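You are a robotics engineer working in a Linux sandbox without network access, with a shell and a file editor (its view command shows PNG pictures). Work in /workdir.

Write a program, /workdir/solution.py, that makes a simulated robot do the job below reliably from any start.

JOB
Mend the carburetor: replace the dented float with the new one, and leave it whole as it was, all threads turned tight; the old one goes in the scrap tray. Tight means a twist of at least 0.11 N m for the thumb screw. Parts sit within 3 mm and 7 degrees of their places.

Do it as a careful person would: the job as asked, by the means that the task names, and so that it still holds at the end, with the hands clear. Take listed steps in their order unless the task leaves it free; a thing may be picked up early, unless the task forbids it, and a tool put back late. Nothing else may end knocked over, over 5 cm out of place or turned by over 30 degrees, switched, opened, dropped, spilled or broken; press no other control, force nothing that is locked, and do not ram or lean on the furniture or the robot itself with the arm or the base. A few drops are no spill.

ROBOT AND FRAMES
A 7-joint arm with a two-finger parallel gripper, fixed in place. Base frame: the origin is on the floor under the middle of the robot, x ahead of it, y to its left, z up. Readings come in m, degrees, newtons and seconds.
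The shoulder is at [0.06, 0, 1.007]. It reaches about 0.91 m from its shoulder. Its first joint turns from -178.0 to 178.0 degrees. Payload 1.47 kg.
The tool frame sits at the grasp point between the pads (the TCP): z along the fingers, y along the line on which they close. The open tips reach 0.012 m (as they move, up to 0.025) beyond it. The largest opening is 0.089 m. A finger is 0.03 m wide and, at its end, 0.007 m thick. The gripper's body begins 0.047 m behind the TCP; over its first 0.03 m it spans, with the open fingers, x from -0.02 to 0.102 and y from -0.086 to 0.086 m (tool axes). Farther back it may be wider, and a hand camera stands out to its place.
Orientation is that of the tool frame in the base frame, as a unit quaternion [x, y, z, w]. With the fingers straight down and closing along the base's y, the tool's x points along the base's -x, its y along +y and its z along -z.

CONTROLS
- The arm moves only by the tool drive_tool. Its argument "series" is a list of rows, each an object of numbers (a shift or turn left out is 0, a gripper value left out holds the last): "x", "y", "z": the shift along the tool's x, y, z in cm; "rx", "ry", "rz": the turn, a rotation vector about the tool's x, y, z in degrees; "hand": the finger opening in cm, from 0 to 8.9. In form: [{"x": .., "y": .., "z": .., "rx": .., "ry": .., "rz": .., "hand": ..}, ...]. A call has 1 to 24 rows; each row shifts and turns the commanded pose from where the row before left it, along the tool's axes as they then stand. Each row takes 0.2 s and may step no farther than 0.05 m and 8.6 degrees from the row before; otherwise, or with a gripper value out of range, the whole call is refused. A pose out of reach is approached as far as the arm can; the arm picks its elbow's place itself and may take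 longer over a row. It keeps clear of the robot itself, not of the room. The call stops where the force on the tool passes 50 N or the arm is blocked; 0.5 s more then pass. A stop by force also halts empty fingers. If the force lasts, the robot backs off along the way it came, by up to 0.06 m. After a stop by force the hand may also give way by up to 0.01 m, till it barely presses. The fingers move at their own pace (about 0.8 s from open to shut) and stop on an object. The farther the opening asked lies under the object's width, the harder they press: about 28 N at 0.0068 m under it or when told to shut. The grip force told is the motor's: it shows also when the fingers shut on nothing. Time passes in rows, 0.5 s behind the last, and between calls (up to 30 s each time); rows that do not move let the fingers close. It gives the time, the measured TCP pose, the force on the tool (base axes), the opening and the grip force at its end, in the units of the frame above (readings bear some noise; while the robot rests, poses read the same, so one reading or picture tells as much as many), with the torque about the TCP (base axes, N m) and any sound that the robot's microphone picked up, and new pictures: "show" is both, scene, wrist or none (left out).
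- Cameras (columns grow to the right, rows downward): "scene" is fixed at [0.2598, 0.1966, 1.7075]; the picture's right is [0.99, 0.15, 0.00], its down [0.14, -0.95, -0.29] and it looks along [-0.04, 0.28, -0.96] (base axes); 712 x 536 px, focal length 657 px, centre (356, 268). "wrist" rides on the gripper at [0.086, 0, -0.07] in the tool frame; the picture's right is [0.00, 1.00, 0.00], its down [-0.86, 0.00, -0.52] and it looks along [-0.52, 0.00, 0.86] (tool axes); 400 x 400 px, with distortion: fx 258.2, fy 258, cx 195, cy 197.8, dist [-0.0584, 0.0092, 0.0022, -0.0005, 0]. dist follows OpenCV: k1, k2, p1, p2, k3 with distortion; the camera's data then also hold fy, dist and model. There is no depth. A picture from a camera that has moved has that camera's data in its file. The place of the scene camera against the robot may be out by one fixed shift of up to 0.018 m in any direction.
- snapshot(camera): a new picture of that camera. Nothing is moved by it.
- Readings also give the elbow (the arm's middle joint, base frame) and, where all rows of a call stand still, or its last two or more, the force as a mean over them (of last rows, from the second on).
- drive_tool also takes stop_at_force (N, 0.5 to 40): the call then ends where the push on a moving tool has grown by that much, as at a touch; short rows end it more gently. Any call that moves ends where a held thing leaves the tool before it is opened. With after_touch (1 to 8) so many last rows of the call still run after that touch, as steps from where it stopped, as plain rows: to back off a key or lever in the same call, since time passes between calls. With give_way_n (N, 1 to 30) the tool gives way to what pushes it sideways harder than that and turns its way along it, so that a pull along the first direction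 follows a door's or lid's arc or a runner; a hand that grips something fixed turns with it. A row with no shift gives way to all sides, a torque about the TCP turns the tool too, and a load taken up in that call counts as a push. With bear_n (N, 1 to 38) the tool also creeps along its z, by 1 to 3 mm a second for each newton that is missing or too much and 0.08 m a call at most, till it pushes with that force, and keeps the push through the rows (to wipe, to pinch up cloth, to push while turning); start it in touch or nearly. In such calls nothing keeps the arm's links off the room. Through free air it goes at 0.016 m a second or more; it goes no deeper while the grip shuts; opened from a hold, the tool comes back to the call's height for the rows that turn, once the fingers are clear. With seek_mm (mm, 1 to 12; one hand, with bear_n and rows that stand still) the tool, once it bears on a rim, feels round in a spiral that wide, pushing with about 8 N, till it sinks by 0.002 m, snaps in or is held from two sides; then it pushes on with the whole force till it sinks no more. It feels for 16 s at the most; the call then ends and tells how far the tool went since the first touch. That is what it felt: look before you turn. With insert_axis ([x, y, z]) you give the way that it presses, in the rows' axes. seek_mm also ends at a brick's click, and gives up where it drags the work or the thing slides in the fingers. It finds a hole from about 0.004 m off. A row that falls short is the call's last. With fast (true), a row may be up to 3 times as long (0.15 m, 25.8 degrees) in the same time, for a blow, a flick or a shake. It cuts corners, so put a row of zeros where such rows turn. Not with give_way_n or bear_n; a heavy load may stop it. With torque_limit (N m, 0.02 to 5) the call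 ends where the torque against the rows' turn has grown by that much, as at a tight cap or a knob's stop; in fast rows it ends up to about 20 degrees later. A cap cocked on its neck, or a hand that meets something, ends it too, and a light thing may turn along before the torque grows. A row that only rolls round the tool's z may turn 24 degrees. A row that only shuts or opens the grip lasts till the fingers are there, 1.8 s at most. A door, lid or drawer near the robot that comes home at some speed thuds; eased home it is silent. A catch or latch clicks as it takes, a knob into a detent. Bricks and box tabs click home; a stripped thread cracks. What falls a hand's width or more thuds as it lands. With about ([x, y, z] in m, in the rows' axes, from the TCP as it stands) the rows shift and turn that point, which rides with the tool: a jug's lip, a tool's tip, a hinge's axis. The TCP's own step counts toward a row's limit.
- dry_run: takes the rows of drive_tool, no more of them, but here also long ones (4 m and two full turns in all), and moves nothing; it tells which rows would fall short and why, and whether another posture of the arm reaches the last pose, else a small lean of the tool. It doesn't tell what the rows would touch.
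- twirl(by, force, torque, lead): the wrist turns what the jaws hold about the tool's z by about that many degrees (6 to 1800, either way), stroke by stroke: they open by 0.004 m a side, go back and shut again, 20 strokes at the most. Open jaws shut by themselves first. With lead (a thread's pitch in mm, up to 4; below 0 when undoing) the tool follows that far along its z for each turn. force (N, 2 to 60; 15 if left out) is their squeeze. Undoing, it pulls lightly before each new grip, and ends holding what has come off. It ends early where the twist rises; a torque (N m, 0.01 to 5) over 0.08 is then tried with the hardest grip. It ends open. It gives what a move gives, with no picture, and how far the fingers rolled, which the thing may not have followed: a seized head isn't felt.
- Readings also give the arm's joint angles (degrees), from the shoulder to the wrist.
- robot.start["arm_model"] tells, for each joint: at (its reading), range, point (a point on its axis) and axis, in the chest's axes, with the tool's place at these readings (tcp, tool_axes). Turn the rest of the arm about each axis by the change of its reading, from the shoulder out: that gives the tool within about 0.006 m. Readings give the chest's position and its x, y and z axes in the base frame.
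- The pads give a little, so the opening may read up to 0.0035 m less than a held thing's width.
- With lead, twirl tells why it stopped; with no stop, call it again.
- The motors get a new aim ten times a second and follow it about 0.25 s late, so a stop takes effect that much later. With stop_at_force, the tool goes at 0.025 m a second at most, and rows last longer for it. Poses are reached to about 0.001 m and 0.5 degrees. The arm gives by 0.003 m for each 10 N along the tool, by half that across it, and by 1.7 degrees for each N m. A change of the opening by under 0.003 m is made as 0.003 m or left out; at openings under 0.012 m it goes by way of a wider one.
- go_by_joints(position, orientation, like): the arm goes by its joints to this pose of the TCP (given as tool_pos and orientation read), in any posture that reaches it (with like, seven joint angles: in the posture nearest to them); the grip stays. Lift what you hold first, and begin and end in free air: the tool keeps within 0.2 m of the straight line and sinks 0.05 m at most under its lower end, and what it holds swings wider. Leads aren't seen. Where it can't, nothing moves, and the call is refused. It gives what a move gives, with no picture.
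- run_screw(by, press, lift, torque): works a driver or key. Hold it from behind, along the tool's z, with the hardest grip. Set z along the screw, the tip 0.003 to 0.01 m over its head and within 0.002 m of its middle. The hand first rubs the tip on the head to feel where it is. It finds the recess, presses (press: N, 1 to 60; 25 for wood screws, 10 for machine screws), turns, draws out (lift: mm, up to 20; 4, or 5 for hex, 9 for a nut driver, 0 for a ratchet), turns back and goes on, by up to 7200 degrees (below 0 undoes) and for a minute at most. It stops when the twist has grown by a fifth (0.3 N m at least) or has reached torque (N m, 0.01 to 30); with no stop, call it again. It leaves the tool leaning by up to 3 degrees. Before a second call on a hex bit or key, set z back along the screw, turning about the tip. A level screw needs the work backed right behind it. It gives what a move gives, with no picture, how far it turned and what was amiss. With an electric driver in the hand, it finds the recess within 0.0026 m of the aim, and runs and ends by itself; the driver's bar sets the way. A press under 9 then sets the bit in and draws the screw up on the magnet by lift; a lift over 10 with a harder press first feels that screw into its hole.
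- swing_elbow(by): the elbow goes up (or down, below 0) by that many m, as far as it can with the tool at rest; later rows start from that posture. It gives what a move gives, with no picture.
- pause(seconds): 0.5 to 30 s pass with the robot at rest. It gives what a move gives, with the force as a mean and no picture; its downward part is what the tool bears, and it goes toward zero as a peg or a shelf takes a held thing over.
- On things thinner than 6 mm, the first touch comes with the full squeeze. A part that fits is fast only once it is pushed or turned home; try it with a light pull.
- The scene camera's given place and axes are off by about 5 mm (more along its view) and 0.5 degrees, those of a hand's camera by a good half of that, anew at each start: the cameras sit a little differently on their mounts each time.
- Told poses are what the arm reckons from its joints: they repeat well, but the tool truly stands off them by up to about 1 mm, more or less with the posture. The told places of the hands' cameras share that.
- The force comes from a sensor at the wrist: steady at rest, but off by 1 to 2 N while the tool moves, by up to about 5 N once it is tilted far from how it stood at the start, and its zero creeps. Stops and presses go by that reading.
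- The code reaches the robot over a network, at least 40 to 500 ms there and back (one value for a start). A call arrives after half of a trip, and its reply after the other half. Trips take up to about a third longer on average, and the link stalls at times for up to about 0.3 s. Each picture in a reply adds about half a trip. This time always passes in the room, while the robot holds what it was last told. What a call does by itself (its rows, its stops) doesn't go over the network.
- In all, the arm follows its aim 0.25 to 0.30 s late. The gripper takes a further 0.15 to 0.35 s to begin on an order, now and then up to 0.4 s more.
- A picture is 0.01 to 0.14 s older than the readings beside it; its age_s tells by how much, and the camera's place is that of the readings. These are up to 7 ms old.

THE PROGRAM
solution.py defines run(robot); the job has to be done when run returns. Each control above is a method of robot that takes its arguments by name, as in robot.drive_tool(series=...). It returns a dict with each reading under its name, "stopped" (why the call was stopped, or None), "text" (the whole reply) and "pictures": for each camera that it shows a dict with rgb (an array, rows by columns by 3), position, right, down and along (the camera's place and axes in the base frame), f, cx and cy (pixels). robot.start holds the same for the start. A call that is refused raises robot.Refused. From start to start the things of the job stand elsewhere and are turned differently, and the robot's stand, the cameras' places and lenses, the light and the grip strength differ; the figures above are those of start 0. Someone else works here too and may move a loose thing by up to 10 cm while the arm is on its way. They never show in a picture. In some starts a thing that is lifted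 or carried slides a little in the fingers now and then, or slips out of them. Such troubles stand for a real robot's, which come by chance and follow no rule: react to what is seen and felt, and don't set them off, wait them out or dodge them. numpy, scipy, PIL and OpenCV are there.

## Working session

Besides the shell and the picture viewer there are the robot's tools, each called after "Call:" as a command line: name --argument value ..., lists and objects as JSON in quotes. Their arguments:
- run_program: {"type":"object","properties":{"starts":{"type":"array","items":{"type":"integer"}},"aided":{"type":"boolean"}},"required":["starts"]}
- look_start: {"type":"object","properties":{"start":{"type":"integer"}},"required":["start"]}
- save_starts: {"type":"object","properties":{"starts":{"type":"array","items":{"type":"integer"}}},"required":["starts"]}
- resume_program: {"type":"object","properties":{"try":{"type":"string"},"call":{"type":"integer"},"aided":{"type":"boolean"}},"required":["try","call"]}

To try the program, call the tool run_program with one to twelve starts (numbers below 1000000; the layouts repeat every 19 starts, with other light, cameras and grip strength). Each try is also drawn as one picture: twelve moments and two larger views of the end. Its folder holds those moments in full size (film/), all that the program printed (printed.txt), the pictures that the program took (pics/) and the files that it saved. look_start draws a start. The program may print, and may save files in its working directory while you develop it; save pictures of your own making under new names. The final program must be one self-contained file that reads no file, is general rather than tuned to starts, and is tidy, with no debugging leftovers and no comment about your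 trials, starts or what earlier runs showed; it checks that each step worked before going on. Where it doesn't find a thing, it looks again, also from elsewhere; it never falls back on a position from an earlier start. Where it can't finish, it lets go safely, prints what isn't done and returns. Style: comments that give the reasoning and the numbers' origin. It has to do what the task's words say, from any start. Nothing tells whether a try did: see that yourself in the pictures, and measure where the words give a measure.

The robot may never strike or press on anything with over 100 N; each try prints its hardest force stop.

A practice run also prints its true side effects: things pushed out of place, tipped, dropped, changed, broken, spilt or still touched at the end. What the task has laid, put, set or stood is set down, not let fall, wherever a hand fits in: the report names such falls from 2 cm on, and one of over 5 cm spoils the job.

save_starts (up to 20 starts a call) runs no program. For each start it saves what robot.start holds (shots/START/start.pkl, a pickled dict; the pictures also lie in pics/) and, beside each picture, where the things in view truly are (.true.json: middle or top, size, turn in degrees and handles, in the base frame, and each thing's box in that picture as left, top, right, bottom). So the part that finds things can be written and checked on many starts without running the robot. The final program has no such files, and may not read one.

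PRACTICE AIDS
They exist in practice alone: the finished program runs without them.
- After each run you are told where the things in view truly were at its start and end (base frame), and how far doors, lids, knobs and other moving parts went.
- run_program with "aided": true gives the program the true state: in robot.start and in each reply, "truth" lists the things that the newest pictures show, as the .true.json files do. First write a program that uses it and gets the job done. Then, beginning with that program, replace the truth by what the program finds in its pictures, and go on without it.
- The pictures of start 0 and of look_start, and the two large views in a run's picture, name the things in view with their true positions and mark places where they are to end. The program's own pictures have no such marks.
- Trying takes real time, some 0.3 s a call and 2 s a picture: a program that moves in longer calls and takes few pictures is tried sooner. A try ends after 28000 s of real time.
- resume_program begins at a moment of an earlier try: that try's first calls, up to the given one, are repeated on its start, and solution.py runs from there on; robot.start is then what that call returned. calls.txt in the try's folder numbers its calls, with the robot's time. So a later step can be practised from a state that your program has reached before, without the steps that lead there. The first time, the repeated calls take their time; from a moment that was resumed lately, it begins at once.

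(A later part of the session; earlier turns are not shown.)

```bash
cd /workdir && cat src/70_handling.py
```

```text
# --------------------------------------------------------------------------
# Places where parts go
# --------------------------------------------------------------------------

class Seat:
    """A fitted place in a holder. `entry` is how far above it the part begins to engage."""

    def __init__(self, holder, offset, entry):
        self.holder, self.offset, self.entry = holder, offset, entry
        # Stopping less than halfway in tells a part that stands on the rim from one that is home.
        self.play = min(0.45 * entry, 4 * MM)

    def targets(self, work, thing):
        return thing.shape.alike(self.holder.pose @ self.offset)

    def holds(self, work, thing):
        # A little within the job's 3 mm and 7 degrees. Heights are seen less surely, and have been felt.
        gaps = [((thing.pose - T)[:3, 3], apart(thing.pose, T)[1]) for T in self.targets(work, thing)]
        return any(np.hypot(*gap[:2]) < 2.8 * MM and abs(gap[2]) < self.play
                   and (angle < 6 or thing.shape is SCREW and angle < 15) for gap, angle in gaps)


class Thread(Seat):
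    """A tapped hole. The screw is stood on the thread's start, and belongs all the way in and tight."""

    def __init__(self, body, hole):
        super().__init__(body, pose(*np.array(hole) * MM, SCREW_START_Z), 8 * MM)

    def rise(self, screw):
        """How far a screw in this hole stands above its tight place; infinite for one that is elsewhere."""
        local = inverse(self.holder.pose @ self.offset) @ screw.pose
        inside = np.hypot(*local[:2, 3]) < 4 * MM and local[2, 3] < 3 * MM and lean(local) < 20
        return local[2, 3] + SCREW_START_Z - SCREW_TIGHT_Z if inside else np.inf

    def holds(self, work, thing):
        return thing.tight and self.rise(thing) < self.play


class Bin:
    """The middle of the tray's floor, any way round and any way up."""

    entry, play = 0.0, 8 * MM

    def __init__(self, tray):
        self.holder = tray

    def targets(self, work, thing):
        rest = frame(thing.shape.settled(work.pose_of(thing))[1][:3, :3], np.zeros(3))
        return [thing.shape.stood(self.holder.pose @ pose(yaw=yaw) @ rest, work.bench.z + TRAY_FLOOR)
                for yaw in range(0, 360, 30)]

    def holds(self, work, thing):
        points = place(inverse(self.holder.pose) @ thing.pose, thing.shape.points)
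        return (np.abs(points[:, :2]) < (64 * MM, 49 * MM)).all() and points[:, 2].min() < 12 * MM


class Parking:
    """Any bare place on the bench, upright and square to the carburetor."""

    holder, entry, play = None, 0.0, 8 * MM

    def targets(self, work, thing):
        half_size = np.abs(thing.shape.points[:, :2]).max()
        return [thing.shape.stood(frame(work.bench.frame[:3, :3], spot), work.bench.z)
                for spot in work.bench.free_spots(half_size)]

    def holds(self, work, thing):
        return abs(thing.shape.bottom(thing.pose) - work.bench.z) < 3 * MM


class Layover(Parking):
    """One pose on the bench, from which a part is taken up again in another grip."""

    def __init__(self, T):
        self.pose = T

    def targets(self, work, thing):
        return [self.pose]


class Anywhere(Parking):
    """Any bare place on the bench, leaning as it does in the fingers."""

    def targets(self, work, thing):
        axes = frame(work.pose_of(thing)[:3, :3], np.zeros(3))
        return [thing.shape.stood(pose(*spot, yaw=yaw) @ axes, work.bench.z)
                for spot in work.bench.free_spots(np.abs(thing.shape.points).max()) for yaw in (0, 60, -60, 120, -120)]


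# --------------------------------------------------------------------------
# Picking up and putting down
# --------------------------------------------------------------------------

# A hand's pose at a part: what it costs, the part's pose, and how far the fingers can open there.
Hold = namedtuple("Hold", "cost pose opening")
# One move of a thing: in which grip, the holds at its start and end, and to which place.
Move = namedtuple("Move", "thing grip start end goal")
# Tilted further from upright, the hand's body comes down to the bench.
MAX_TILT = 63.0
# Offsets at which a part is offered to its seat. The seats have 0.5 to 1 mm of play, and the aim is good to 2 mm.
SEARCH = np.array([(0, 0), (0, 1.3), (0, -1.3), (1.3, 0), (-1.3, 0)]) * MM


class Planner(Workplace):
    """Chooses grips and places."""

    def __init__(self, arm):
        super().__init__(arm)
        # Tool poses that the arm was found not to reach.
        self.unreachable = []

    def pose_of(self, thing):
        return self.arm.tool @ self.in_hand if thing is self.held else thing.pose

    def threaded(self, thing):
        return thing.shape is SCREW and any(np.isfinite(Thread(self.body, hole).rise(thing)) for hole in SCREW_HOLES)

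    def awkwardness(self, tool):
        """Upright hands with the camera away from the robot are best. Within 0.2 m of its middle a wrist meets it."""
        tilt = 180 - lean(tool)
        if tilt > MAX_TILT or abs(tool[2, 1]) > 0.65:
            return np.inf
        twist, radius = abs(self.arm.twist(tool)), self.arm.wrist_radius(tool)
        gaps = [apart(tool, T) for T in self.unreachable]
        if twist > MAX_TWIST or radius < 0.2 or any(length < 0.04 and angle < 20 for length, angle in gaps):
            return np.inf
        return tilt + 0.05 * twist + 0.3 * max(twist - 110, 0) + 200 * max(0.28 - radius, 0)

    def best_hold(self, poses, tool_on_part, width):
        """The cheapest of a part's poses at which the hand has room, or None."""
        best = None
        for cost, k in sorted((self.awkwardness(T @ tool_on_part) + 0.01 * k, k) for k, T in enumerate(poses)):
            if cost >= (best.cost if best else np.inf):
                break
            # The fingers open by 6 mm a side where they can. The bowl leaves them only 2.5 mm, and that only in
            # its middle, so a part that is seen a little off there is taken as if it were not.
            for gap, aside, extra in ((12, 0, 0), (8, 0, 4), (5, 0, 8), (5, 1.5, 30), (5, -1.5, 30)):
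                opening = int(round(width / MM)) + gap
                T = shifted(poses[k], aside * MM * (poses[k] @ tool_on_part)[:3, 1])
                if self.bench.clearance(place(T @ tool_on_part, hand_points(opening))) > 1.5 * MM:
                    if best is None or cost + extra < best.cost:
                        best = Hold(cost + extra, T, opening * MM)
                    break
        return best

    def direct(self, thing, T, goal, targets):
        """The best move that takes a thing from the pose T to one of the goal's targets, or None."""
        if not targets:
            return None
        best, best_cost = None, np.inf
        starts, choice = thing.shape.alike(T), grips(thing.shape)
        if isinstance(goal, Thread) or self.threaded(thing):
            # A screw is turned about the tool's axis, so it must be on it.
            choice = [g for g in choice if lean(g.tool) > 179 and np.hypot(*g.tool[:2, 3]) < 0.1 * MM]

        # No grip can cost less than its two tilts, which spares trying most of them.
        fingers = np.array([grip.tool[:3, 2] for grip in choice])
        tilts = np.array([np.degrees(np.arccos(np.clip(-fingers @ np.array(poses)[:, 2, :3].T, -1, 1))).min(axis=1)
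                          for poses in (starts, targets)])
        bounds = np.where(tilts.max(axis=0) > MAX_TILT, np.inf, tilts.sum(axis=0) + [grip.cost for grip in choice])
        for k in np.argsort(bounds):
            if bounds[k] >= best_cost:
                break
            grip = choice[k]
            start = self.best_hold(starts, grip.tool, grip.width)
            end = start and self.best_hold(targets, grip.tool, grip.width)
            if end and grip.cost + start.cost + end.cost < best_cost:
                best, best_cost = Move(thing, grip, start, end, goal), grip.cost + start.cost + end.cost
        return best

    def detour(self, thing, goal, targets):
        """A move to a layover on the bench from which the goal is nearer at hand, or None."""
        shape, options = thing.shape, []
        way_up, _, tip = shape.settled(thing.pose)
        way_up = way_up if tip < 20 else len(shape.ups)
        spots = self.bench.free_spots(np.abs(shape.points).max() + 0.01, 3)
        picks = {}
        for grip in sorted(grips(shape), key=lambda g: g.cost):
            key = (grip.tool[:3, :3].round(2) + 0.0).tobytes()
            if not picks.get(key, (None, None))[1]:
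                picks[key] = grip, self.best_hold(shape.alike(thing.pose), grip.tool, grip.width)
        for grip, start in picks.values():
            for tilt, roll in [(t, 0) for t in range(-15, 61, 15)] + [(0, 40), (0, -40)] if start else []:
                T = hand_down(np.zeros(3), 0, tilt) @ pose(roll=roll) @ frame(grip.tool[:3, :3].T, np.zeros(3))
                k, rest, tip = shape.settled(T)
                # Let go within 16 degrees of a face, it tips onto that face by itself.
                if tip > 16 or 0 < k >= way_up:
                    continue
                for (rank, spot), twist in itertools.product(enumerate(spots), (0, 45, -45, 90, -90, 135, -135)):
                    there = pose(*spot, yaw=self.arm.azimuth(spot) + twist)
                    cost = 500 * k + grip.cost + start.cost + tip + 5 * rank + self.awkwardness(there @ T @ grip.tool)
                    options.append((cost, k, grip, start, shape.stood(there @ T, self.bench.z),
                                    shape.stood(there @ rest, self.bench.z)))
        hopeless = set()
        for _, k, grip, start, T, rest in sorted(options, key=lambda option: option[0]):
            key = (rest.round(2) + 0.0).tobytes()
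            end = key not in hopeless and len(hopeless) < 15 and self.best_hold([T], grip.tool, grip.width)
            if end and (k > 0 or self.direct(thing, rest, goal, targets)):
                return Move(thing, grip, start, end, Layover(T))
            if end:
                hopeless.add(key)
        return None

    def moves(self, thing, goal):
        """Moves that get a thing to its goal or nearer to it, best first; None for a kind that has no room."""
        self.bench.furnish(self.others(thing))
        if self.threaded(thing):
            thing.pose = pose(*thing.pose[:3, 3])
        # A screw that cannot be taken from straight above is first stood in the block. The slanted fingers then
        # reach below its head, so it is let go when it is half way in.
        for goal in [goal] + ([self.free_hole(thing, 7 * MM)] if thing.shape is SCREW else []):
            targets = goal.targets(self, thing)
            yield self.direct(thing, thing.pose, goal, targets)
        if self.threaded(thing):
            return
        yield self.detour(thing, goal, targets)
        # A thing that is hemmed in gets room: a loose neighbour is set aside, or else the thing itself in any grip.
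        for loose in [other for other in self.neighbours(thing) if other.shape.pinches] + [thing]:
            self.bench.furnish(self.others())
            targets = Anywhere().targets(self, loose)
            self.bench.furnish(self.others(loose))
            yield self.direct(loose, loose.pose, Anywhere(), targets)

    def plan(self, thing, goal):
        """The best move for a thing that the arm can really make."""
        for _ in range(12):
            move = next(filter(None, self.moves(thing, goal)), None)
            if move is None:
                break
            start, end = move.start.pose @ move.grip.tool, move.end.pose @ move.grip.tool
            way = [self.above(start), start, self.above(start), self.above(end), end]
            if self.arm.reaches(way):
                return move
            self.unreachable.append(end if self.arm.reaches(way[:2]) else start)
        thing.known = False
        raise OutOfReach(f"there is no way to take the {thing.shape.name}")

    def free_hole(self, screw, short=0.0):
        """The hole in the block that is farther from the other screw, to be entered all the way or stopping short."""
        other = self.screws[screw is self.screws[0]]
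        seats = [Seat(self.block, pose(*np.array(hole) * MM, SCREW_PARKED_Z + short), 14 * MM - short)
                 for hole in BLOCK_HOLES]
        return max(seats, key=lambda seat: apart(self.block.pose @ seat.offset, other.pose)[0])


class Handler(Planner):
    """Moves things from where they are to where they should be."""

    def pick(self, thing, grip, hold):
        arm = self.arm
        thing.pose = hold.pose
        arm.open(hold.opening)
        self.travel(self.above(thing.pose @ grip.tool))
        self.confirm(thing, arm.look())
        goal = thing.pose @ grip.tool
        arm.feel(at_height(goal, arm.aim[2, 3]))
        if arm.feel(goal, force=5):
            thing.known = False
            raise Trouble(f"the hand met something beside the {thing.shape.name}")
        self.confirm(thing, arm.look())
        if apart(arm.tool, thing.pose @ grip.tool)[0] > 1 * MM:
            arm.feel(thing.pose @ grip.tool, force=5)

        arm.shut()
        if not grip.width - 4 * MM < arm.opening < grip.width + 2.5 * MM:
            thing.known = False
            arm.open(hold.opening)
            raise Trouble(f"the fingers did not close on the {thing.shape.name}")
        if self.threaded(thing):
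            # Twirling also brings the tool's axis onto the screw's.
            self.unscrew(thing)
            thing.pose = arm.tool @ inverse(grip.tool)
        # The pads square the part up and centre it between them; its place along them stays as it was seen.
        self.held, arm.held_width = thing, grip.width
        self.in_hand = inverse(grip.tool)
        self.in_hand[[0, 2], 3] = (inverse(arm.tool) @ thing.pose)[[0, 2], 3]
        self.as_taken = self.in_hand
        # A part that catches on something pulls; the air horn alone weighs 4.4 N.
        taken_at = arm.aim
        if arm.feel(self.above(arm.aim, 0.008), force=14):
            arm.feel(taken_at, force=14)
            thing.known = False
            self.let_go(hold.opening)
            raise Trouble(f"the {thing.shape.name} is caught")

    def regard(self, view):
        """Measures whether the held thing has slid or turned in the fingers."""
        thing, tool = self.held, self.arm.tool
        taken, blockers = tool @ self.as_taken, self.blockers(thing)
        freedom = PINCHED + np.array([0.005 * abs(tool[2, 0]), 0, 0, 0, 0, 0])
        slid, turned = [max((fit(thing.shape, shifted(taken, -down * UP), [view], freedom * only, tool[:3, :3],
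                                 blockers=blockers) for down in (0, 5 * MM, 10 * MM)), key=lambda f: f.support)
                        for only in ((1, 1, 1, 1, 0.01, 1), 1)]
        # From one picture a part's place is unsure by 2 mm and its turn by 3 degrees; less than that is no change.
        found = turned if turned.support > max(slid.support + 0.15, 0.7) and apart(turned.pose, taken)[1] > 4 else slid
        if found.support > 0.4:
            length, angle = apart(found.pose, taken)
            self.in_hand = inverse(tool) @ found.pose if length > 2.2 * MM or angle > 4 else self.as_taken.copy()
            self.in_hand[1, 3] = self.as_taken[1, 3]

    def put(self, goal):
        """Sets the held thing down at the goal and lets go. Raises Trouble, still holding it, if that fails."""
        arm, thing = self.arm, self.held
        self.bench.furnish(self.others())
        hold = self.best_hold(goal.targets(self, thing), inverse(self.in_hand), arm.held_width)
        if hold is None:
            raise Cramped(f"there is no room to put the {thing.shape.name} down")
        target = hold.pose
        try:
            self.travel(self.above(shifted(target @ inverse(self.in_hand), (goal.entry + 0.02) * UP)))
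        except OutOfReach:
            self.unreachable.append(target @ inverse(self.in_hand))
            raise Trouble(f"the arm cannot put the {thing.shape.name} down like that")
        target = self.take_aim(target, goal)
        if arm.feel(shifted(target @ inverse(self.in_hand), (goal.entry + 6 * MM) * UP), force=5):
            self.distrust(goal, target)
            raise Stuck(f"the {thing.shape.name} met something on its way down")
        for aside in SEARCH if isinstance(goal, Seat) else SEARCH[:1]:
            target = self.take_aim(target, goal)
            if self.lower(shifted(target, self.bench.frame[:3, :2] @ aside), goal):
                break
        else:
            self.distrust(goal, target)
            raise Stuck(f"the {thing.shape.name} does not go down into its place")
        thing.pose = target
        if isinstance(goal, Thread):
            # A screw that has slid or turned in the fingers is gripped anew where it stands.
            true_grip = frame(target[:3, :3], np.r_[self.pose_of(thing)[:2, 3], target[2, 3]]) @ inverse(self.as_taken)
            length, angle = apart(arm.tool, true_grip)
            if length > 3 * MM or angle > 4:
                self.held = None
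                arm.open(hold.opening)
                arm.feel(true_grip)
            self.screw_in(thing)
        self.let_go(hold.opening)

    def take_aim(self, target, goal):
        """Looks at the held thing and at a loose holder, which may have shifted; returns the target as it now lies."""
        view = self.arm.look()
        self.regard(view)
        if goal.holder not in (self.block, self.tray):
            return target
        before = goal.holder.pose
        self.confirm(goal.holder, view)
        return goal.holder.pose @ inverse(before) @ target

    def distrust(self, goal, target):
        """After a failure to put something there, a place on the bench is given up, a loose holder measured anew."""
        if goal.holder is None:
            self.bench.shun(target[:3, 3], 0.04)
        elif goal.holder is not self.body:
            goal.holder.known = False

    def lower(self, target, goal):
        """Lowers the held thing until it rests; returns whether it got down to the target, else lifts it again."""
        arm = self.arm

        def gap():
            return self.pose_of(self.held)[2, 3] - target[2, 3]

        tool = target @ inverse(self.in_hand)
        arm.feel(at_height(tool, max(arm.aim[2, 3], tool[2, 3] + goal.entry + 3 * MM)), force=8)
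        at_rest, deepest = arm.force, tool[2, 3] - 4 * MM
        for _ in range(4):
            arm.feel(at_height(arm.aim, deepest), force=3, creep=0.03)
            push = (arm.force - at_rest) * (1, 1, 0)
            if gap() < goal.play or np.linalg.norm(push) < 1.0:
                break
            # A slope pushes it towards the middle of its seat.
            arm.feel(shifted(arm.aim, 0.7 * MM * push / np.linalg.norm(push)), force=8)
        if gap() > goal.play:
            self.regard(arm.look())
        if gap() > goal.play and isinstance(goal, Seat):
            arm.seek(3 * MM)
        if gap() < goal.play:
            return True
        arm.feel(shifted(arm.aim, (goal.entry + 3 * MM - min(gap(), goal.entry)) * UP), force=12)
        return False

    def let_go(self, opening):
        self.held = None
        self.arm.open(opening)
        self.back_off()

    def back_off(self):
        """Rises straight up until the hand is clear of everything."""
        self.arm.feel(self.above(self.arm.aim, 0.008), force=14)

    def check(self, thing, goal):
        """Looks at a thing from three sides; returns whether it is at the goal."""
        point = thing.middle()
        distance = 0.16 + np.ptp(thing.shape.points, axis=0).max() / 2
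        first = np.copysign(65, self.arm.twist(self.arm.aim))
        # Slanting views tell heights best, but a float lies deep in the bowl or the tray.
        tilt = 12 if thing in (self.old_float, self.new_float) else 0
        views = [self.look_at(point, twist, tilt + more, distance) for twist, more in ((first, 0), (0, 10), (-first, 0))]
        if goal.holder in (self.block, self.tray):
            self.refit(goal.holder, views)
        found = self.refine(thing, thing.pose, views, [thing.pose])
        thing.known = merit(found) > self.FOUND
        if thing.known:
            thing.pose = found.pose
        return thing.known and goal.holds(self, thing)

    def find_again(self, thing):
        """Locates a thing, and what stood or stands close by it: that may have been moved with it, or knocked."""
        nearby = [] if thing.pose is None else self.neighbours(thing)
        self.locate(thing)
        for other in dict.fromkeys(nearby + self.neighbours(thing)):
            with suppress(Lost):
                self.locate(other)

    def bring(self, thing, goal):
        """Gets a thing to a goal and sees it there, starting over from wherever it is after any mishap."""
        trouble, moved, place_to, failures = None, thing, goal, 0
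        self.unreachable = []
        for _ in range(16):
            try:
                if trouble:
                    self.recover(trouble)
                    trouble = None
                for holder in {goal.holder, place_to.holder} & {self.block, self.tray}:
                    if not holder.known:
                        self.locate(holder)
                if self.held is None:
                    if not thing.known:
                        self.find_again(thing)
                        if goal.holds(self, thing):
                            return
                    moved, grip, hold, _, place_to = self.plan(thing, goal)
                    self.pick(moved, grip, hold)
                self.put(place_to)
                if moved is not thing:
                    self.locate(moved)
                elif place_to is not goal:
                    thing.known = False
                elif self.check(thing, goal):
                    return
            except Lost:
                raise
            except Trouble as error:
                trouble, failures = error, failures + isinstance(error, Stuck)
                # Twice stuck in one grip, the part may not sit in the fingers as believed: it is taken up afresh.
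                if isinstance(error, Cramped) or failures == 2:
                    place_to = self.free_hole(thing) if isinstance(place_to, Thread) else Anywhere()
                    failures = 0
        raise trouble or Trouble(f"the {thing.shape.name} does not stay in place")

    def recover(self, trouble):
        """Brings the hand and what is known of the held thing into a state from which to start over."""
        if self.held and not self.arm.held_width:
            # It is first looked for on whatever lies straight below.
            thing, T = self.held, self.pose_of(self.held)
            self.bench.furnish(self.others())
            thing.pose = shifted(T, -max(self.bench.clearance(T[None, :3, 3]) - 0.01, 0.0) * UP)
            thing.known, self.held = False, None
        self.back_off()
        if isinstance(trouble, OutOfReach):
            # The elbow wanders in the course of many moves, which uses up the joints' ranges. It is set right
            # higher up than anything on the bench.
            middle = self.bench.frame[:3, 3]
            clear = hand_down(middle + 0.27 * UP, self.arm.azimuth(middle))
            with suppress(OutOfReach):
                self.travel(at_height(self.arm.aim, clear[2, 3]))
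            self.arm.unfold(clear)
            self.unreachable = []

    def strokes(self, turns, **options):
        """One spell of twirling. Returns the turns made and why it stopped early, if it did."""
        arm, height = self.arm, self.arm.tool[2, 3]
        made, why = arm.twirl(turns, SCREW_PITCH, **options)
        if not why:
            # Near the last joint's end the hand creeps up the screw, so it is put back in height and turned back.
            back = pose(yaw=np.copysign(60, arm.reply["joint angles"][6]))[:3, :3] @ arm.tool[:3, :3]
            arm.move(at_height(frame(back, arm.tool[:3, 3]), height - made * SCREW_PITCH))
        return made, why

    def unscrew(self, screw):
        """Turns the gripped screw out. It comes free after 6.5 turns; a spell manages two or three."""
        screw.tight, turns = False, 0.0
        while turns > -10:
            made, why = self.strokes(-5)
            if "come off" in why:
                return
            turns += min(made, -1)
        screw.known = False
        raise Trouble("the thumb screw does not come out")

    def screw_in(self, screw):
        """Turns the held screw in until it is tight. After 8.5 turns the fingertips would near the air horn."""
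        self.held, left = None, 8.5
        while left > 0.2 and not screw.tight:
            made, why = self.strokes(min(left, 5), torque=TIGHT)
            screw.tight = "rose to the torque asked" in why
            screw.pose = shifted(screw.pose, -made * SCREW_PITCH * UP)
            left -= max(made, 0.5)
```

```bash
cd /workdir && cat dev/debug.py dev/build.sh dev/tr.sh dev/L.sh dev/sub.py; cat dev/t12.py; cat dev/rep.py
```

```text
# ======== development logging (not in the final build) ========
import pickle as _pk, time as _tm, traceback as _tb, os as _os, warnings as _w; _w.simplefilter("ignore")
_LOG=open('log.txt','w'); _S={'n':0,'clock':0,'pics':[],'truth':{},'work':None,'depth':0}
np.set_printoptions(precision=1,suppress=True,linewidth=220)
def _log(*a): print(f"{_S['n']:4d} {_S['clock']:6.1f}"+'  '*_S['depth'],*a,file=_LOG,flush=True)
def _d(T,ref=None):
    if T is None: return 'None'
    w=_S['work']
    if ref is None: ref=w.bench.frame if w and w.bench else np.eye(4)
    T=inverse(ref)@T; return '[%.1f %.1f %.1f | %.1f %.1f %.1f]'%(*(T[:3,3]*1000),*Rotation.from_matrix(T[:3,:3]).as_euler('ZYX',degrees=True))
class _Proxy:
    def __init__(s,r): s.r=r; s.start=r.start; s.Refused=r.Refused
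    def __getattr__(s,name):
        def call(**kw):
            o=getattr(s.r,name)(**kw); _S['n']+=1; _S['clock']=o.get('clock',_S['clock'])
            if 'show' in kw:
                p=o['pictures'][kw['show']]
                _S['pics'].append(dict(pic=p,tool=frame(Rotation.from_quat(o['orientation']).as_matrix(),o['tool_pos']),w=o['grip_width'],cam=kw['show'],truth=o.get('truth'),n=_S['n'],tag=_S.get('step',''),fits=[]))
                t=o.get('truth'); t=t['things'] if isinstance(t,dict) else t
                _S['truth']=t or []
                _log('PIC',len(_S['pics'])-1)
            elif name=='dry_run': 'would fall short' in o and _log('dry',o['text'][:150])
            else:
                T=frame(Rotation.from_quat(o['orientation']).as_matrix(),o['tool_pos'])
                _log(name[:5],len(kw.get('series',[])),{k:v for k,v in kw.items() if k not in('series','position','orientation','like')} or '',_d(T),'F',o['contact_force'],'w',o['grip_width'],'J7',o['joint angles'][6],(o['stopped'] or '')[:90],
                     {k:v for k,v in o.items() if k not in('clock','tool_pos','orientation','contact_force','grip_width','joint angles','stopped','text','pictures','truth','elbow','chest position','chest axes','mean force','stops so far','stopped in row 2',"joints allow a turn about the tool's z of")+(('ft_torque','grip_force') if name!='twirl' else ())} or '')
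            return o
        return call
def _truth(thing,T=None):
    w=_S['work']; nm={'baffle':'bowl baffle'}.get(thing.shape.name,thing.shape.name)
    c=[x for x in _S['truth'] if x['name']==nm and 'centre' in x]
    if not c or not w.bench or (thing.pose is None and T is None): return ''
    T=w.pose_of(thing) if T is None else T
    x=min(c,key=lambda x:np.linalg.norm(np.array(x['centre'])-T[:3,3]))
    m=place(T,(thing.shape.points.min(0)+thing.shape.points.max(0))/2)
    return 'TRUTH-est %s yaw %.0f tilt %s'%((np.array(x['centre'])-m)@w.bench.frame[:3,:3]*1000,wrap(x['yaw']-bearing(w.bench.frame[:3,0])),x.get('tilt'))
def _wrap(cls,name,after=None):
    f=getattr(cls,name)
    def g(self,*a,**k):
        lab=name+' '+' '.join(x.shape.name if isinstance(x,Thing) else type(x).__name__ for x in a if isinstance(x,(Thing,Seat,Bin,Parking)))
        if after is None: _log('>',lab); _S['step']=lab
        _S['depth']+=1; t=_tm.process_time()
        try: r=f(self,*a,**k)
        except Exception as e:
            _S['depth']-=1
            if not hasattr(e,'told'): _log('!!',lab,type(e).__name__,e); e.told=1
            raise
        _S['depth']-=1
        if after: _log('=',lab,after(self,r,*a),'cpu %.1f'%(_tm.process_time()-t) if _tm.process_time()-t>.5 else '')
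        return r
    setattr(cls,name,g)
_fit0=fit
def fit(shape,T,views,*a,**k):
    f=_fit0(shape,T,views,*a,**k); _S['last']=f; _S.setdefault('fits',[]).append(f); del _S['fits'][:-6]; return f
def _mark(views,thing,T):
    if T is not None:
      for p in _S['pics'][-len(views):]: p['fits'].append((thing.shape.name,T))
def _f(f): return 'sup %.2f seen %.2f col %.2f'%(f.support,f.seen,f.colour)
_wrap(Repair,'lower',lambda s,r,t,g:f'{r} gap {1000*(s.pose_of(s.held)[2,3]-t[2,3]):.1f} target {_d(t)}')
for _n in ('bring','pick','put','check','locate','recover','survey','unscrew','screw_in'): _wrap(Repair,_n)
_wrap(Repair,'refit',lambda s,r,t,v,*a:(_mark(v,t,_S['last'].pose),f"{r} {_d(_S['last'].pose)} {_f(_S['last'])} {_truth(t)}")[1])
def _conf(s,t,v,f=Repair.confirm):
    b=t.pose
    try: f(s,t,v)
    finally:
        F=_S['last']; _mark([v],t,F.pose); _log('= confirm',t.shape.name,t.known,_d(b),'d',(F.pose-b)[:3,3]@s.bench.frame[:3,:3]*1000,'%.1f'%apart(b,F.pose)[1],_f(F),_truth(t))
Repair.confirm=_conf
_wrap(Repair,'regard',lambda s,r,v:(_mark([v],s.held,s.arm.tool@s.in_hand),f"{_d(s.in_hand,np.eye(4))} taken {_d(s.as_taken,np.eye(4))} {_rg(s)} {_truth(s.held)}")[1])
def _rg(s):
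    o=[]
    for L in (_S['fits'][:3],_S['fits'][3:]):
        f=max(L,key=lambda f:f.support); D=inverse(s.arm.tool)@f.pose
        o.append('(%.2f %s %.1f)'%(f.support,(D-s.as_taken)[:3,3]*1000,np.degrees(turn_vector(D[:3,:3]@s.as_taken[:3,:3].T)[1])))
    return ' '.join(o)
_wrap(Repair,'refine',lambda s,r,t,T,v,*a:(_mark(v,t,r.pose),f"{_d(r.pose)} {_f(r)} {_truth(t,r.pose)}")[1])
_wrap(Repair,'search',lambda s,r,t,*a:' '.join(_d(f.pose)+'%.2f'%merit(f) for f in r[:2]))
_wrap(Repair,'recognise',lambda s,r,t,p,v:f"{_d(r.pose)} {merit(r):.2f}")
_wrap(Repair,"plan",lambda s,r,t,g:f"{r.thing.shape.name if r.thing is not t else str()} grip {_d(r.grip.tool,np.eye(4))} cost {r.grip.cost}+{r.start.cost:.0f}+{r.end.cost:.0f} tool {_d(r.start.pose@r.grip.tool)} to {_d(r.end.pose@r.grip.tool)} open {r.start.opening} -> {type(r.goal).__name__}")
_run0=run
def _save():
    w=_S['work']; _pk.dump(dict(pics=_S['pics'],correction=w.arm.correction,wood=w.arm.wood,C=w.bench.frame if w.bench else None),open('shots.pkl','wb'))
_steps0=Repair.steps
RESUME=None
def _steps(self):
    _S['work']=self; out=[]; L=_steps0(self); first=0
    if RESUME:
        st=_pk.load(open(RESUME,'rb')); first=st['k']; _S['n']=st['n']+_S.get('extra',0)
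        self.arm.correction,self.arm.wood=st['correction'],st['wood']
        b=self.bench=Bench.__new__(Bench); b.front=-.214; b.__dict__.update(st['bench']); b.bulk=[Solid(place(b.frame,c)) for c in b.BULK]; b.furnish([])
        for t,x in zip(self.things+[self.body],st['things']): t.__dict__.update(x)
    for k,(name,f) in enumerate(L):
        def g(f=f,k=k,name=name):
            if k:
                _pk.dump(dict(k=k,n=_S['n'],correction=self.arm.correction,wood=self.arm.wood,bench={a:v for a,v in self.bench.__dict__.items() if a not in('bulk','heights','padded')},things=[{a:v for a,v in t.__dict__.items() if a!='shape'} for t in self.things+[self.body]]),open(f'state{k}.pkl','wb'))
            _S['k']=k; _log('#### STEP',k,name); f()
            if k==0: _log('cal',_d(self.arm.correction,np.eye(4)),'C',_d(self.body.pose,np.eye(4)),[(t.shape.name,_d(t.pose)) for t in (self.tray,self.block,self.new_float)])
        out.append((name,g))
    return out[first:LAST]
LAST=None
Repair.steps=_steps
def run(robot):
    P=_Proxy(robot)
    if RESUME:
        P.start=dict(robot.start)
        if 'tool_pos' not in P.start: P.start.update(robot.pause(seconds=0.5)); _S['extra']=1
        if 'arm_model' not in P.start: P.start['arm_model']={'point':[[0.06,0,0]]}
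    _plan_faults(robot)
    try: _run0(P)
    except Exception: _log(_tb.format_exc()); print(_tb.format_exc()[-600:])
    finally: _save()
# ---- fault injection: DROPS={step name fragment or number: share of the carry}; chosen by the start's clock-free hash
DROPS=None
def _plan_faults(robot):
    import zlib
    rng=np.random.default_rng(zlib.crc32(robot.start['pictures']['scene']['rgb'].tobytes())+FAULT_SEED)
    steps=rng.choice(DROPS,size=min(N_DROPS,len(DROPS)),replace=False) if DROPS else []
    _S['drops']={int(k):rng.uniform(0.05,1) for k in steps}; _log('faults',_S['drops'])
FAULT_SEED=0; N_DROPS=2
_travel0=Repair.travel
def _travel(self,goal):
    k=_S.get('k')
    if self.held and k in _S.get('drops',{}) and _S['step'].startswith('put'):
        u=_S['drops'].pop(k); arm=self.arm; self.bench.furnish(self.others())
        level=max(arm.aim[2,3],goal[2,3]); level+=max(0.012-min(self.clearance(T) for T in arm.path(at_height(arm.aim,level),at_height(goal,level),0.012)),0)
        arm.move(at_height(arm.aim,level),0.025)
        P=arm.path(arm.aim,at_height(goal,level),0.025); P=P[:max(1,int(round(u*len(P))))]
        while len(P)>20: arm.follow(P[:10]); P=P[10:]
        rows=arm.rows(P); w=arm.held_width; rows[max(len(rows)-3,0)]['hand']=float(100*(w+0.012))
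        _log('INJECT drop',self.held.shape.name,u); arm.robot.drive_tool(series=rows)
        arm.note(arm.robot.drive_tool(series=[{'hand':0.0}]),P[-1])
    return _travel0(self,goal)
Repair.travel=_travel
#!/bin/bash
# usage: build.sh [final] | build.sh [python lines appended]
cd /workdir
python3 - "$@" <<'P'
import sys,glob
s='\n\n'.join(open(f).read().strip('\n')+'\n' for f in sorted(glob.glob('src/[0-9]*.py')))
s=s.replace('"""\n\n\nimport','"""\n\nimport')
if sys.argv[1:]!=['final']: s+=open('dev/debug.py').read()+'\n'.join(sys.argv[1:])+'\n'
open('solution.py','w').write(s); compile(s,'solution.py','exec'); print(len(s.split('\n')),'lines')
P
#!/bin/bash
# troubles of a run: tr.sh 018 [max lines each]
for d in $(ls -d /workdir/runs/$1_start* | sort -V); do echo "== ${d##*start}"; awk '/#### STEP/{s=$5} /!!|left the tool|INJECT/{ $2="s" s; print}' $d/log.txt | sed 's/ F \[.*left the tool.*/ SLIP/; s/Trouble //; s/thumb screw/screw/g' | grep -v "slipped out" | cut -c1-120 | awk '{k=$0; sub(/^[0-9]+ /,"",k); if(c[k]++==0){o[n++]=k; f[k]=$1}} END{for(i=0;i<n;i++) print "  " f[o[i]], o[i], (c[o[i]]>1?"x" c[o[i]]:"")}' | head -${2:-8}; done
#!/bin/bash
# L.sh run from to [width]
W=400 /workdir/dev/lg.sh $1 | awk -v a=$2 -v b=$3 '$1>=a && $1<=b' | sed "s/cpu.*//; s/{'bear_n[^}]*}/SEEK/; s/taken [^]]*] //; s/^ *\([0-9]*\) [0-9.]*/\1/; s/-0\b\([^.]\)/0\1/g; s/screw block/block/g; s/ 0 0\]/]/g; s/would fall short: row [0-9, ]*//; s/the commanded pose.*//; s/stopped in row [0-9]*: //" | cut -c1-${4:-170}
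def sub(f,a,b,n=1):
    f='/workdir/'+f; s=open(f).read(); assert a in s,(f,a[:80]); open(f,'w').write(s.replace(a,b) if n==0 else s.replace(a,b,n))
# Monte Carlo: can a dropped thing be brought to its goal by planning alone?
import sys,time,warnings; warnings.simplefilter('ignore'); args=sys.argv[1:]; sys.argv=['x']
exec(open('dev/rep.py').read())
from multiprocessing import Pool
def trial(a):
    run,k,name,seed=a; rng=np.random.default_rng(seed); w=state(run,k); C=w.bench.frame
    t={'screw':w.screws[0],'float':w.new_float,'baffle':w.baffle,'horn':w.horn}[name]
    goal={'screw':Thread(w.body,SCREW_HOLES[0]),'float':Seat(w.body,FLOAT_HOME,.009),'baffle':Seat(w.body,BAFFLE_HOME,.006),'horn':Seat(w.body,np.eye(4),.007)}[name]
    w.bench.furnish(w.others(t))
    while True:
        up=t.shape.ups[rng.choice(len(t.shape.ups),p={'screw':[.85,.15],'float':[.4,.1,.4,.05,.05],'baffle':[.3,.6,.1],'horn':[1]}[name])]
        T=t.shape.stood(C@pose(rng.uniform(-.2 if name!='screw' else -.1,.26),rng.uniform(-.17,.14),0,yaw=rng.uniform(0,360))@turned_up(up),w.bench.z)
        if w.bench.clearance(place(T,part_points(t.shape)))>-.0005: break
    t.pose=T; seq=[]; t0=time.process_time()
    for _ in range(8):
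        try: m=w.plan(t,goal)
        except Trouble: seq.append('FAIL'); break
        seq.append(type(m.goal).__name__[:3]+('*' if m.thing is not t else '')+'%d/%d'%(180-lean(m.start.pose@m.grip.tool),180-lean(m.end.pose@m.grip.tool)))
        if m.goal is goal: break
        P=m.end.pose; m.thing.pose=P if isinstance(m.goal,Seat) else m.thing.shape.stood(m.thing.shape.settled(P)[1],w.bench.z)
    else: seq.append('FAIL')
    return desc(T,C).round().astype(int).tolist(),up.tolist(),seq,round(time.process_time()-t0)
if __name__=='__main__':
    run,k,name,n=args
    with Pool() as p: R=p.map(trial,[(run,int(k),name,s) for s in range(int(n))],1)
    from collections import Counter
    print(Counter(' '.join(x[:3] for x in r[2]) for r in R).most_common(),'cpu max',max(r[3] for r in R))
    for r in [r for r in R if 'FAIL' in r[2]][:12]+R[:3]: print(r)
exec(open('dev/off.py').read())
SH={s.name:s for s in (BODY,HORN,SCREW,BAFFLE,NEW_FLOAT,OLD_FLOAT,BLOCK,TRAY)}
def load(run):
    D=pickle.load(open(f'runs/{run}/shots.pkl','rb'))
    V=[View(p['pic'],D['wood'].get(p['cam'],bench_colour([p['pic']])),camera_pose(p['pic'])@(D['correction'] if p['cam']=='wrist' else np.eye(4)),p['tool'] if p['cam']=='wrist' else None,p['w']) for p in D['pics']]
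    return D,V
def byn(D,n): return [i for i,p in enumerate(D['pics']) if p['n']==n][0]
def show(run,ns,whole=False,cols=4,size=400):
    D,V=load(run); idx=[byn(D,n) for n in ns]
    mont([draw(V[i],[(SH[a],T) for a,T in D['pics'][i]['fits']],whole=whole,size=size) for i in idx],cols,'v/m.png',1,[f"{n} {D['pics'][i]['tag']}" for n,i in zip(ns,idx)])
def state(run,k,opening=.05):
    st=pickle.load(open(f'runs/{run}/state{k}.pkl','rb')); a=Arm.__new__(Arm); a.shoulder=np.array([.06,0,1.007]); a.opening=opening; a.held_width=None; a.aim=a.tool=hand_down([.4,0,1.1],1.234); a.reply={'joint angles':[0]*7}; a.reaches=lambda p:True
    w=Repair(a); b=w.bench=Bench.__new__(Bench); b.front=-.214; b.__dict__.update(st['bench']); b.bulk=[Solid(place(b.frame,c)) for c in b.BULK]; b.heights=b.fixed
    for t,x in zip(w.things+[w.body],st['things']): t.__dict__.update(x)
    return w
if __name__=='__main__' and len(sys.argv)>2:
    show(sys.argv[1],eval(sys.argv[2]),len(sys.argv)>3 and sys.argv[3]=='w',size=int(sys.argv[4]) if len(sys.argv)>4 else 400)
```

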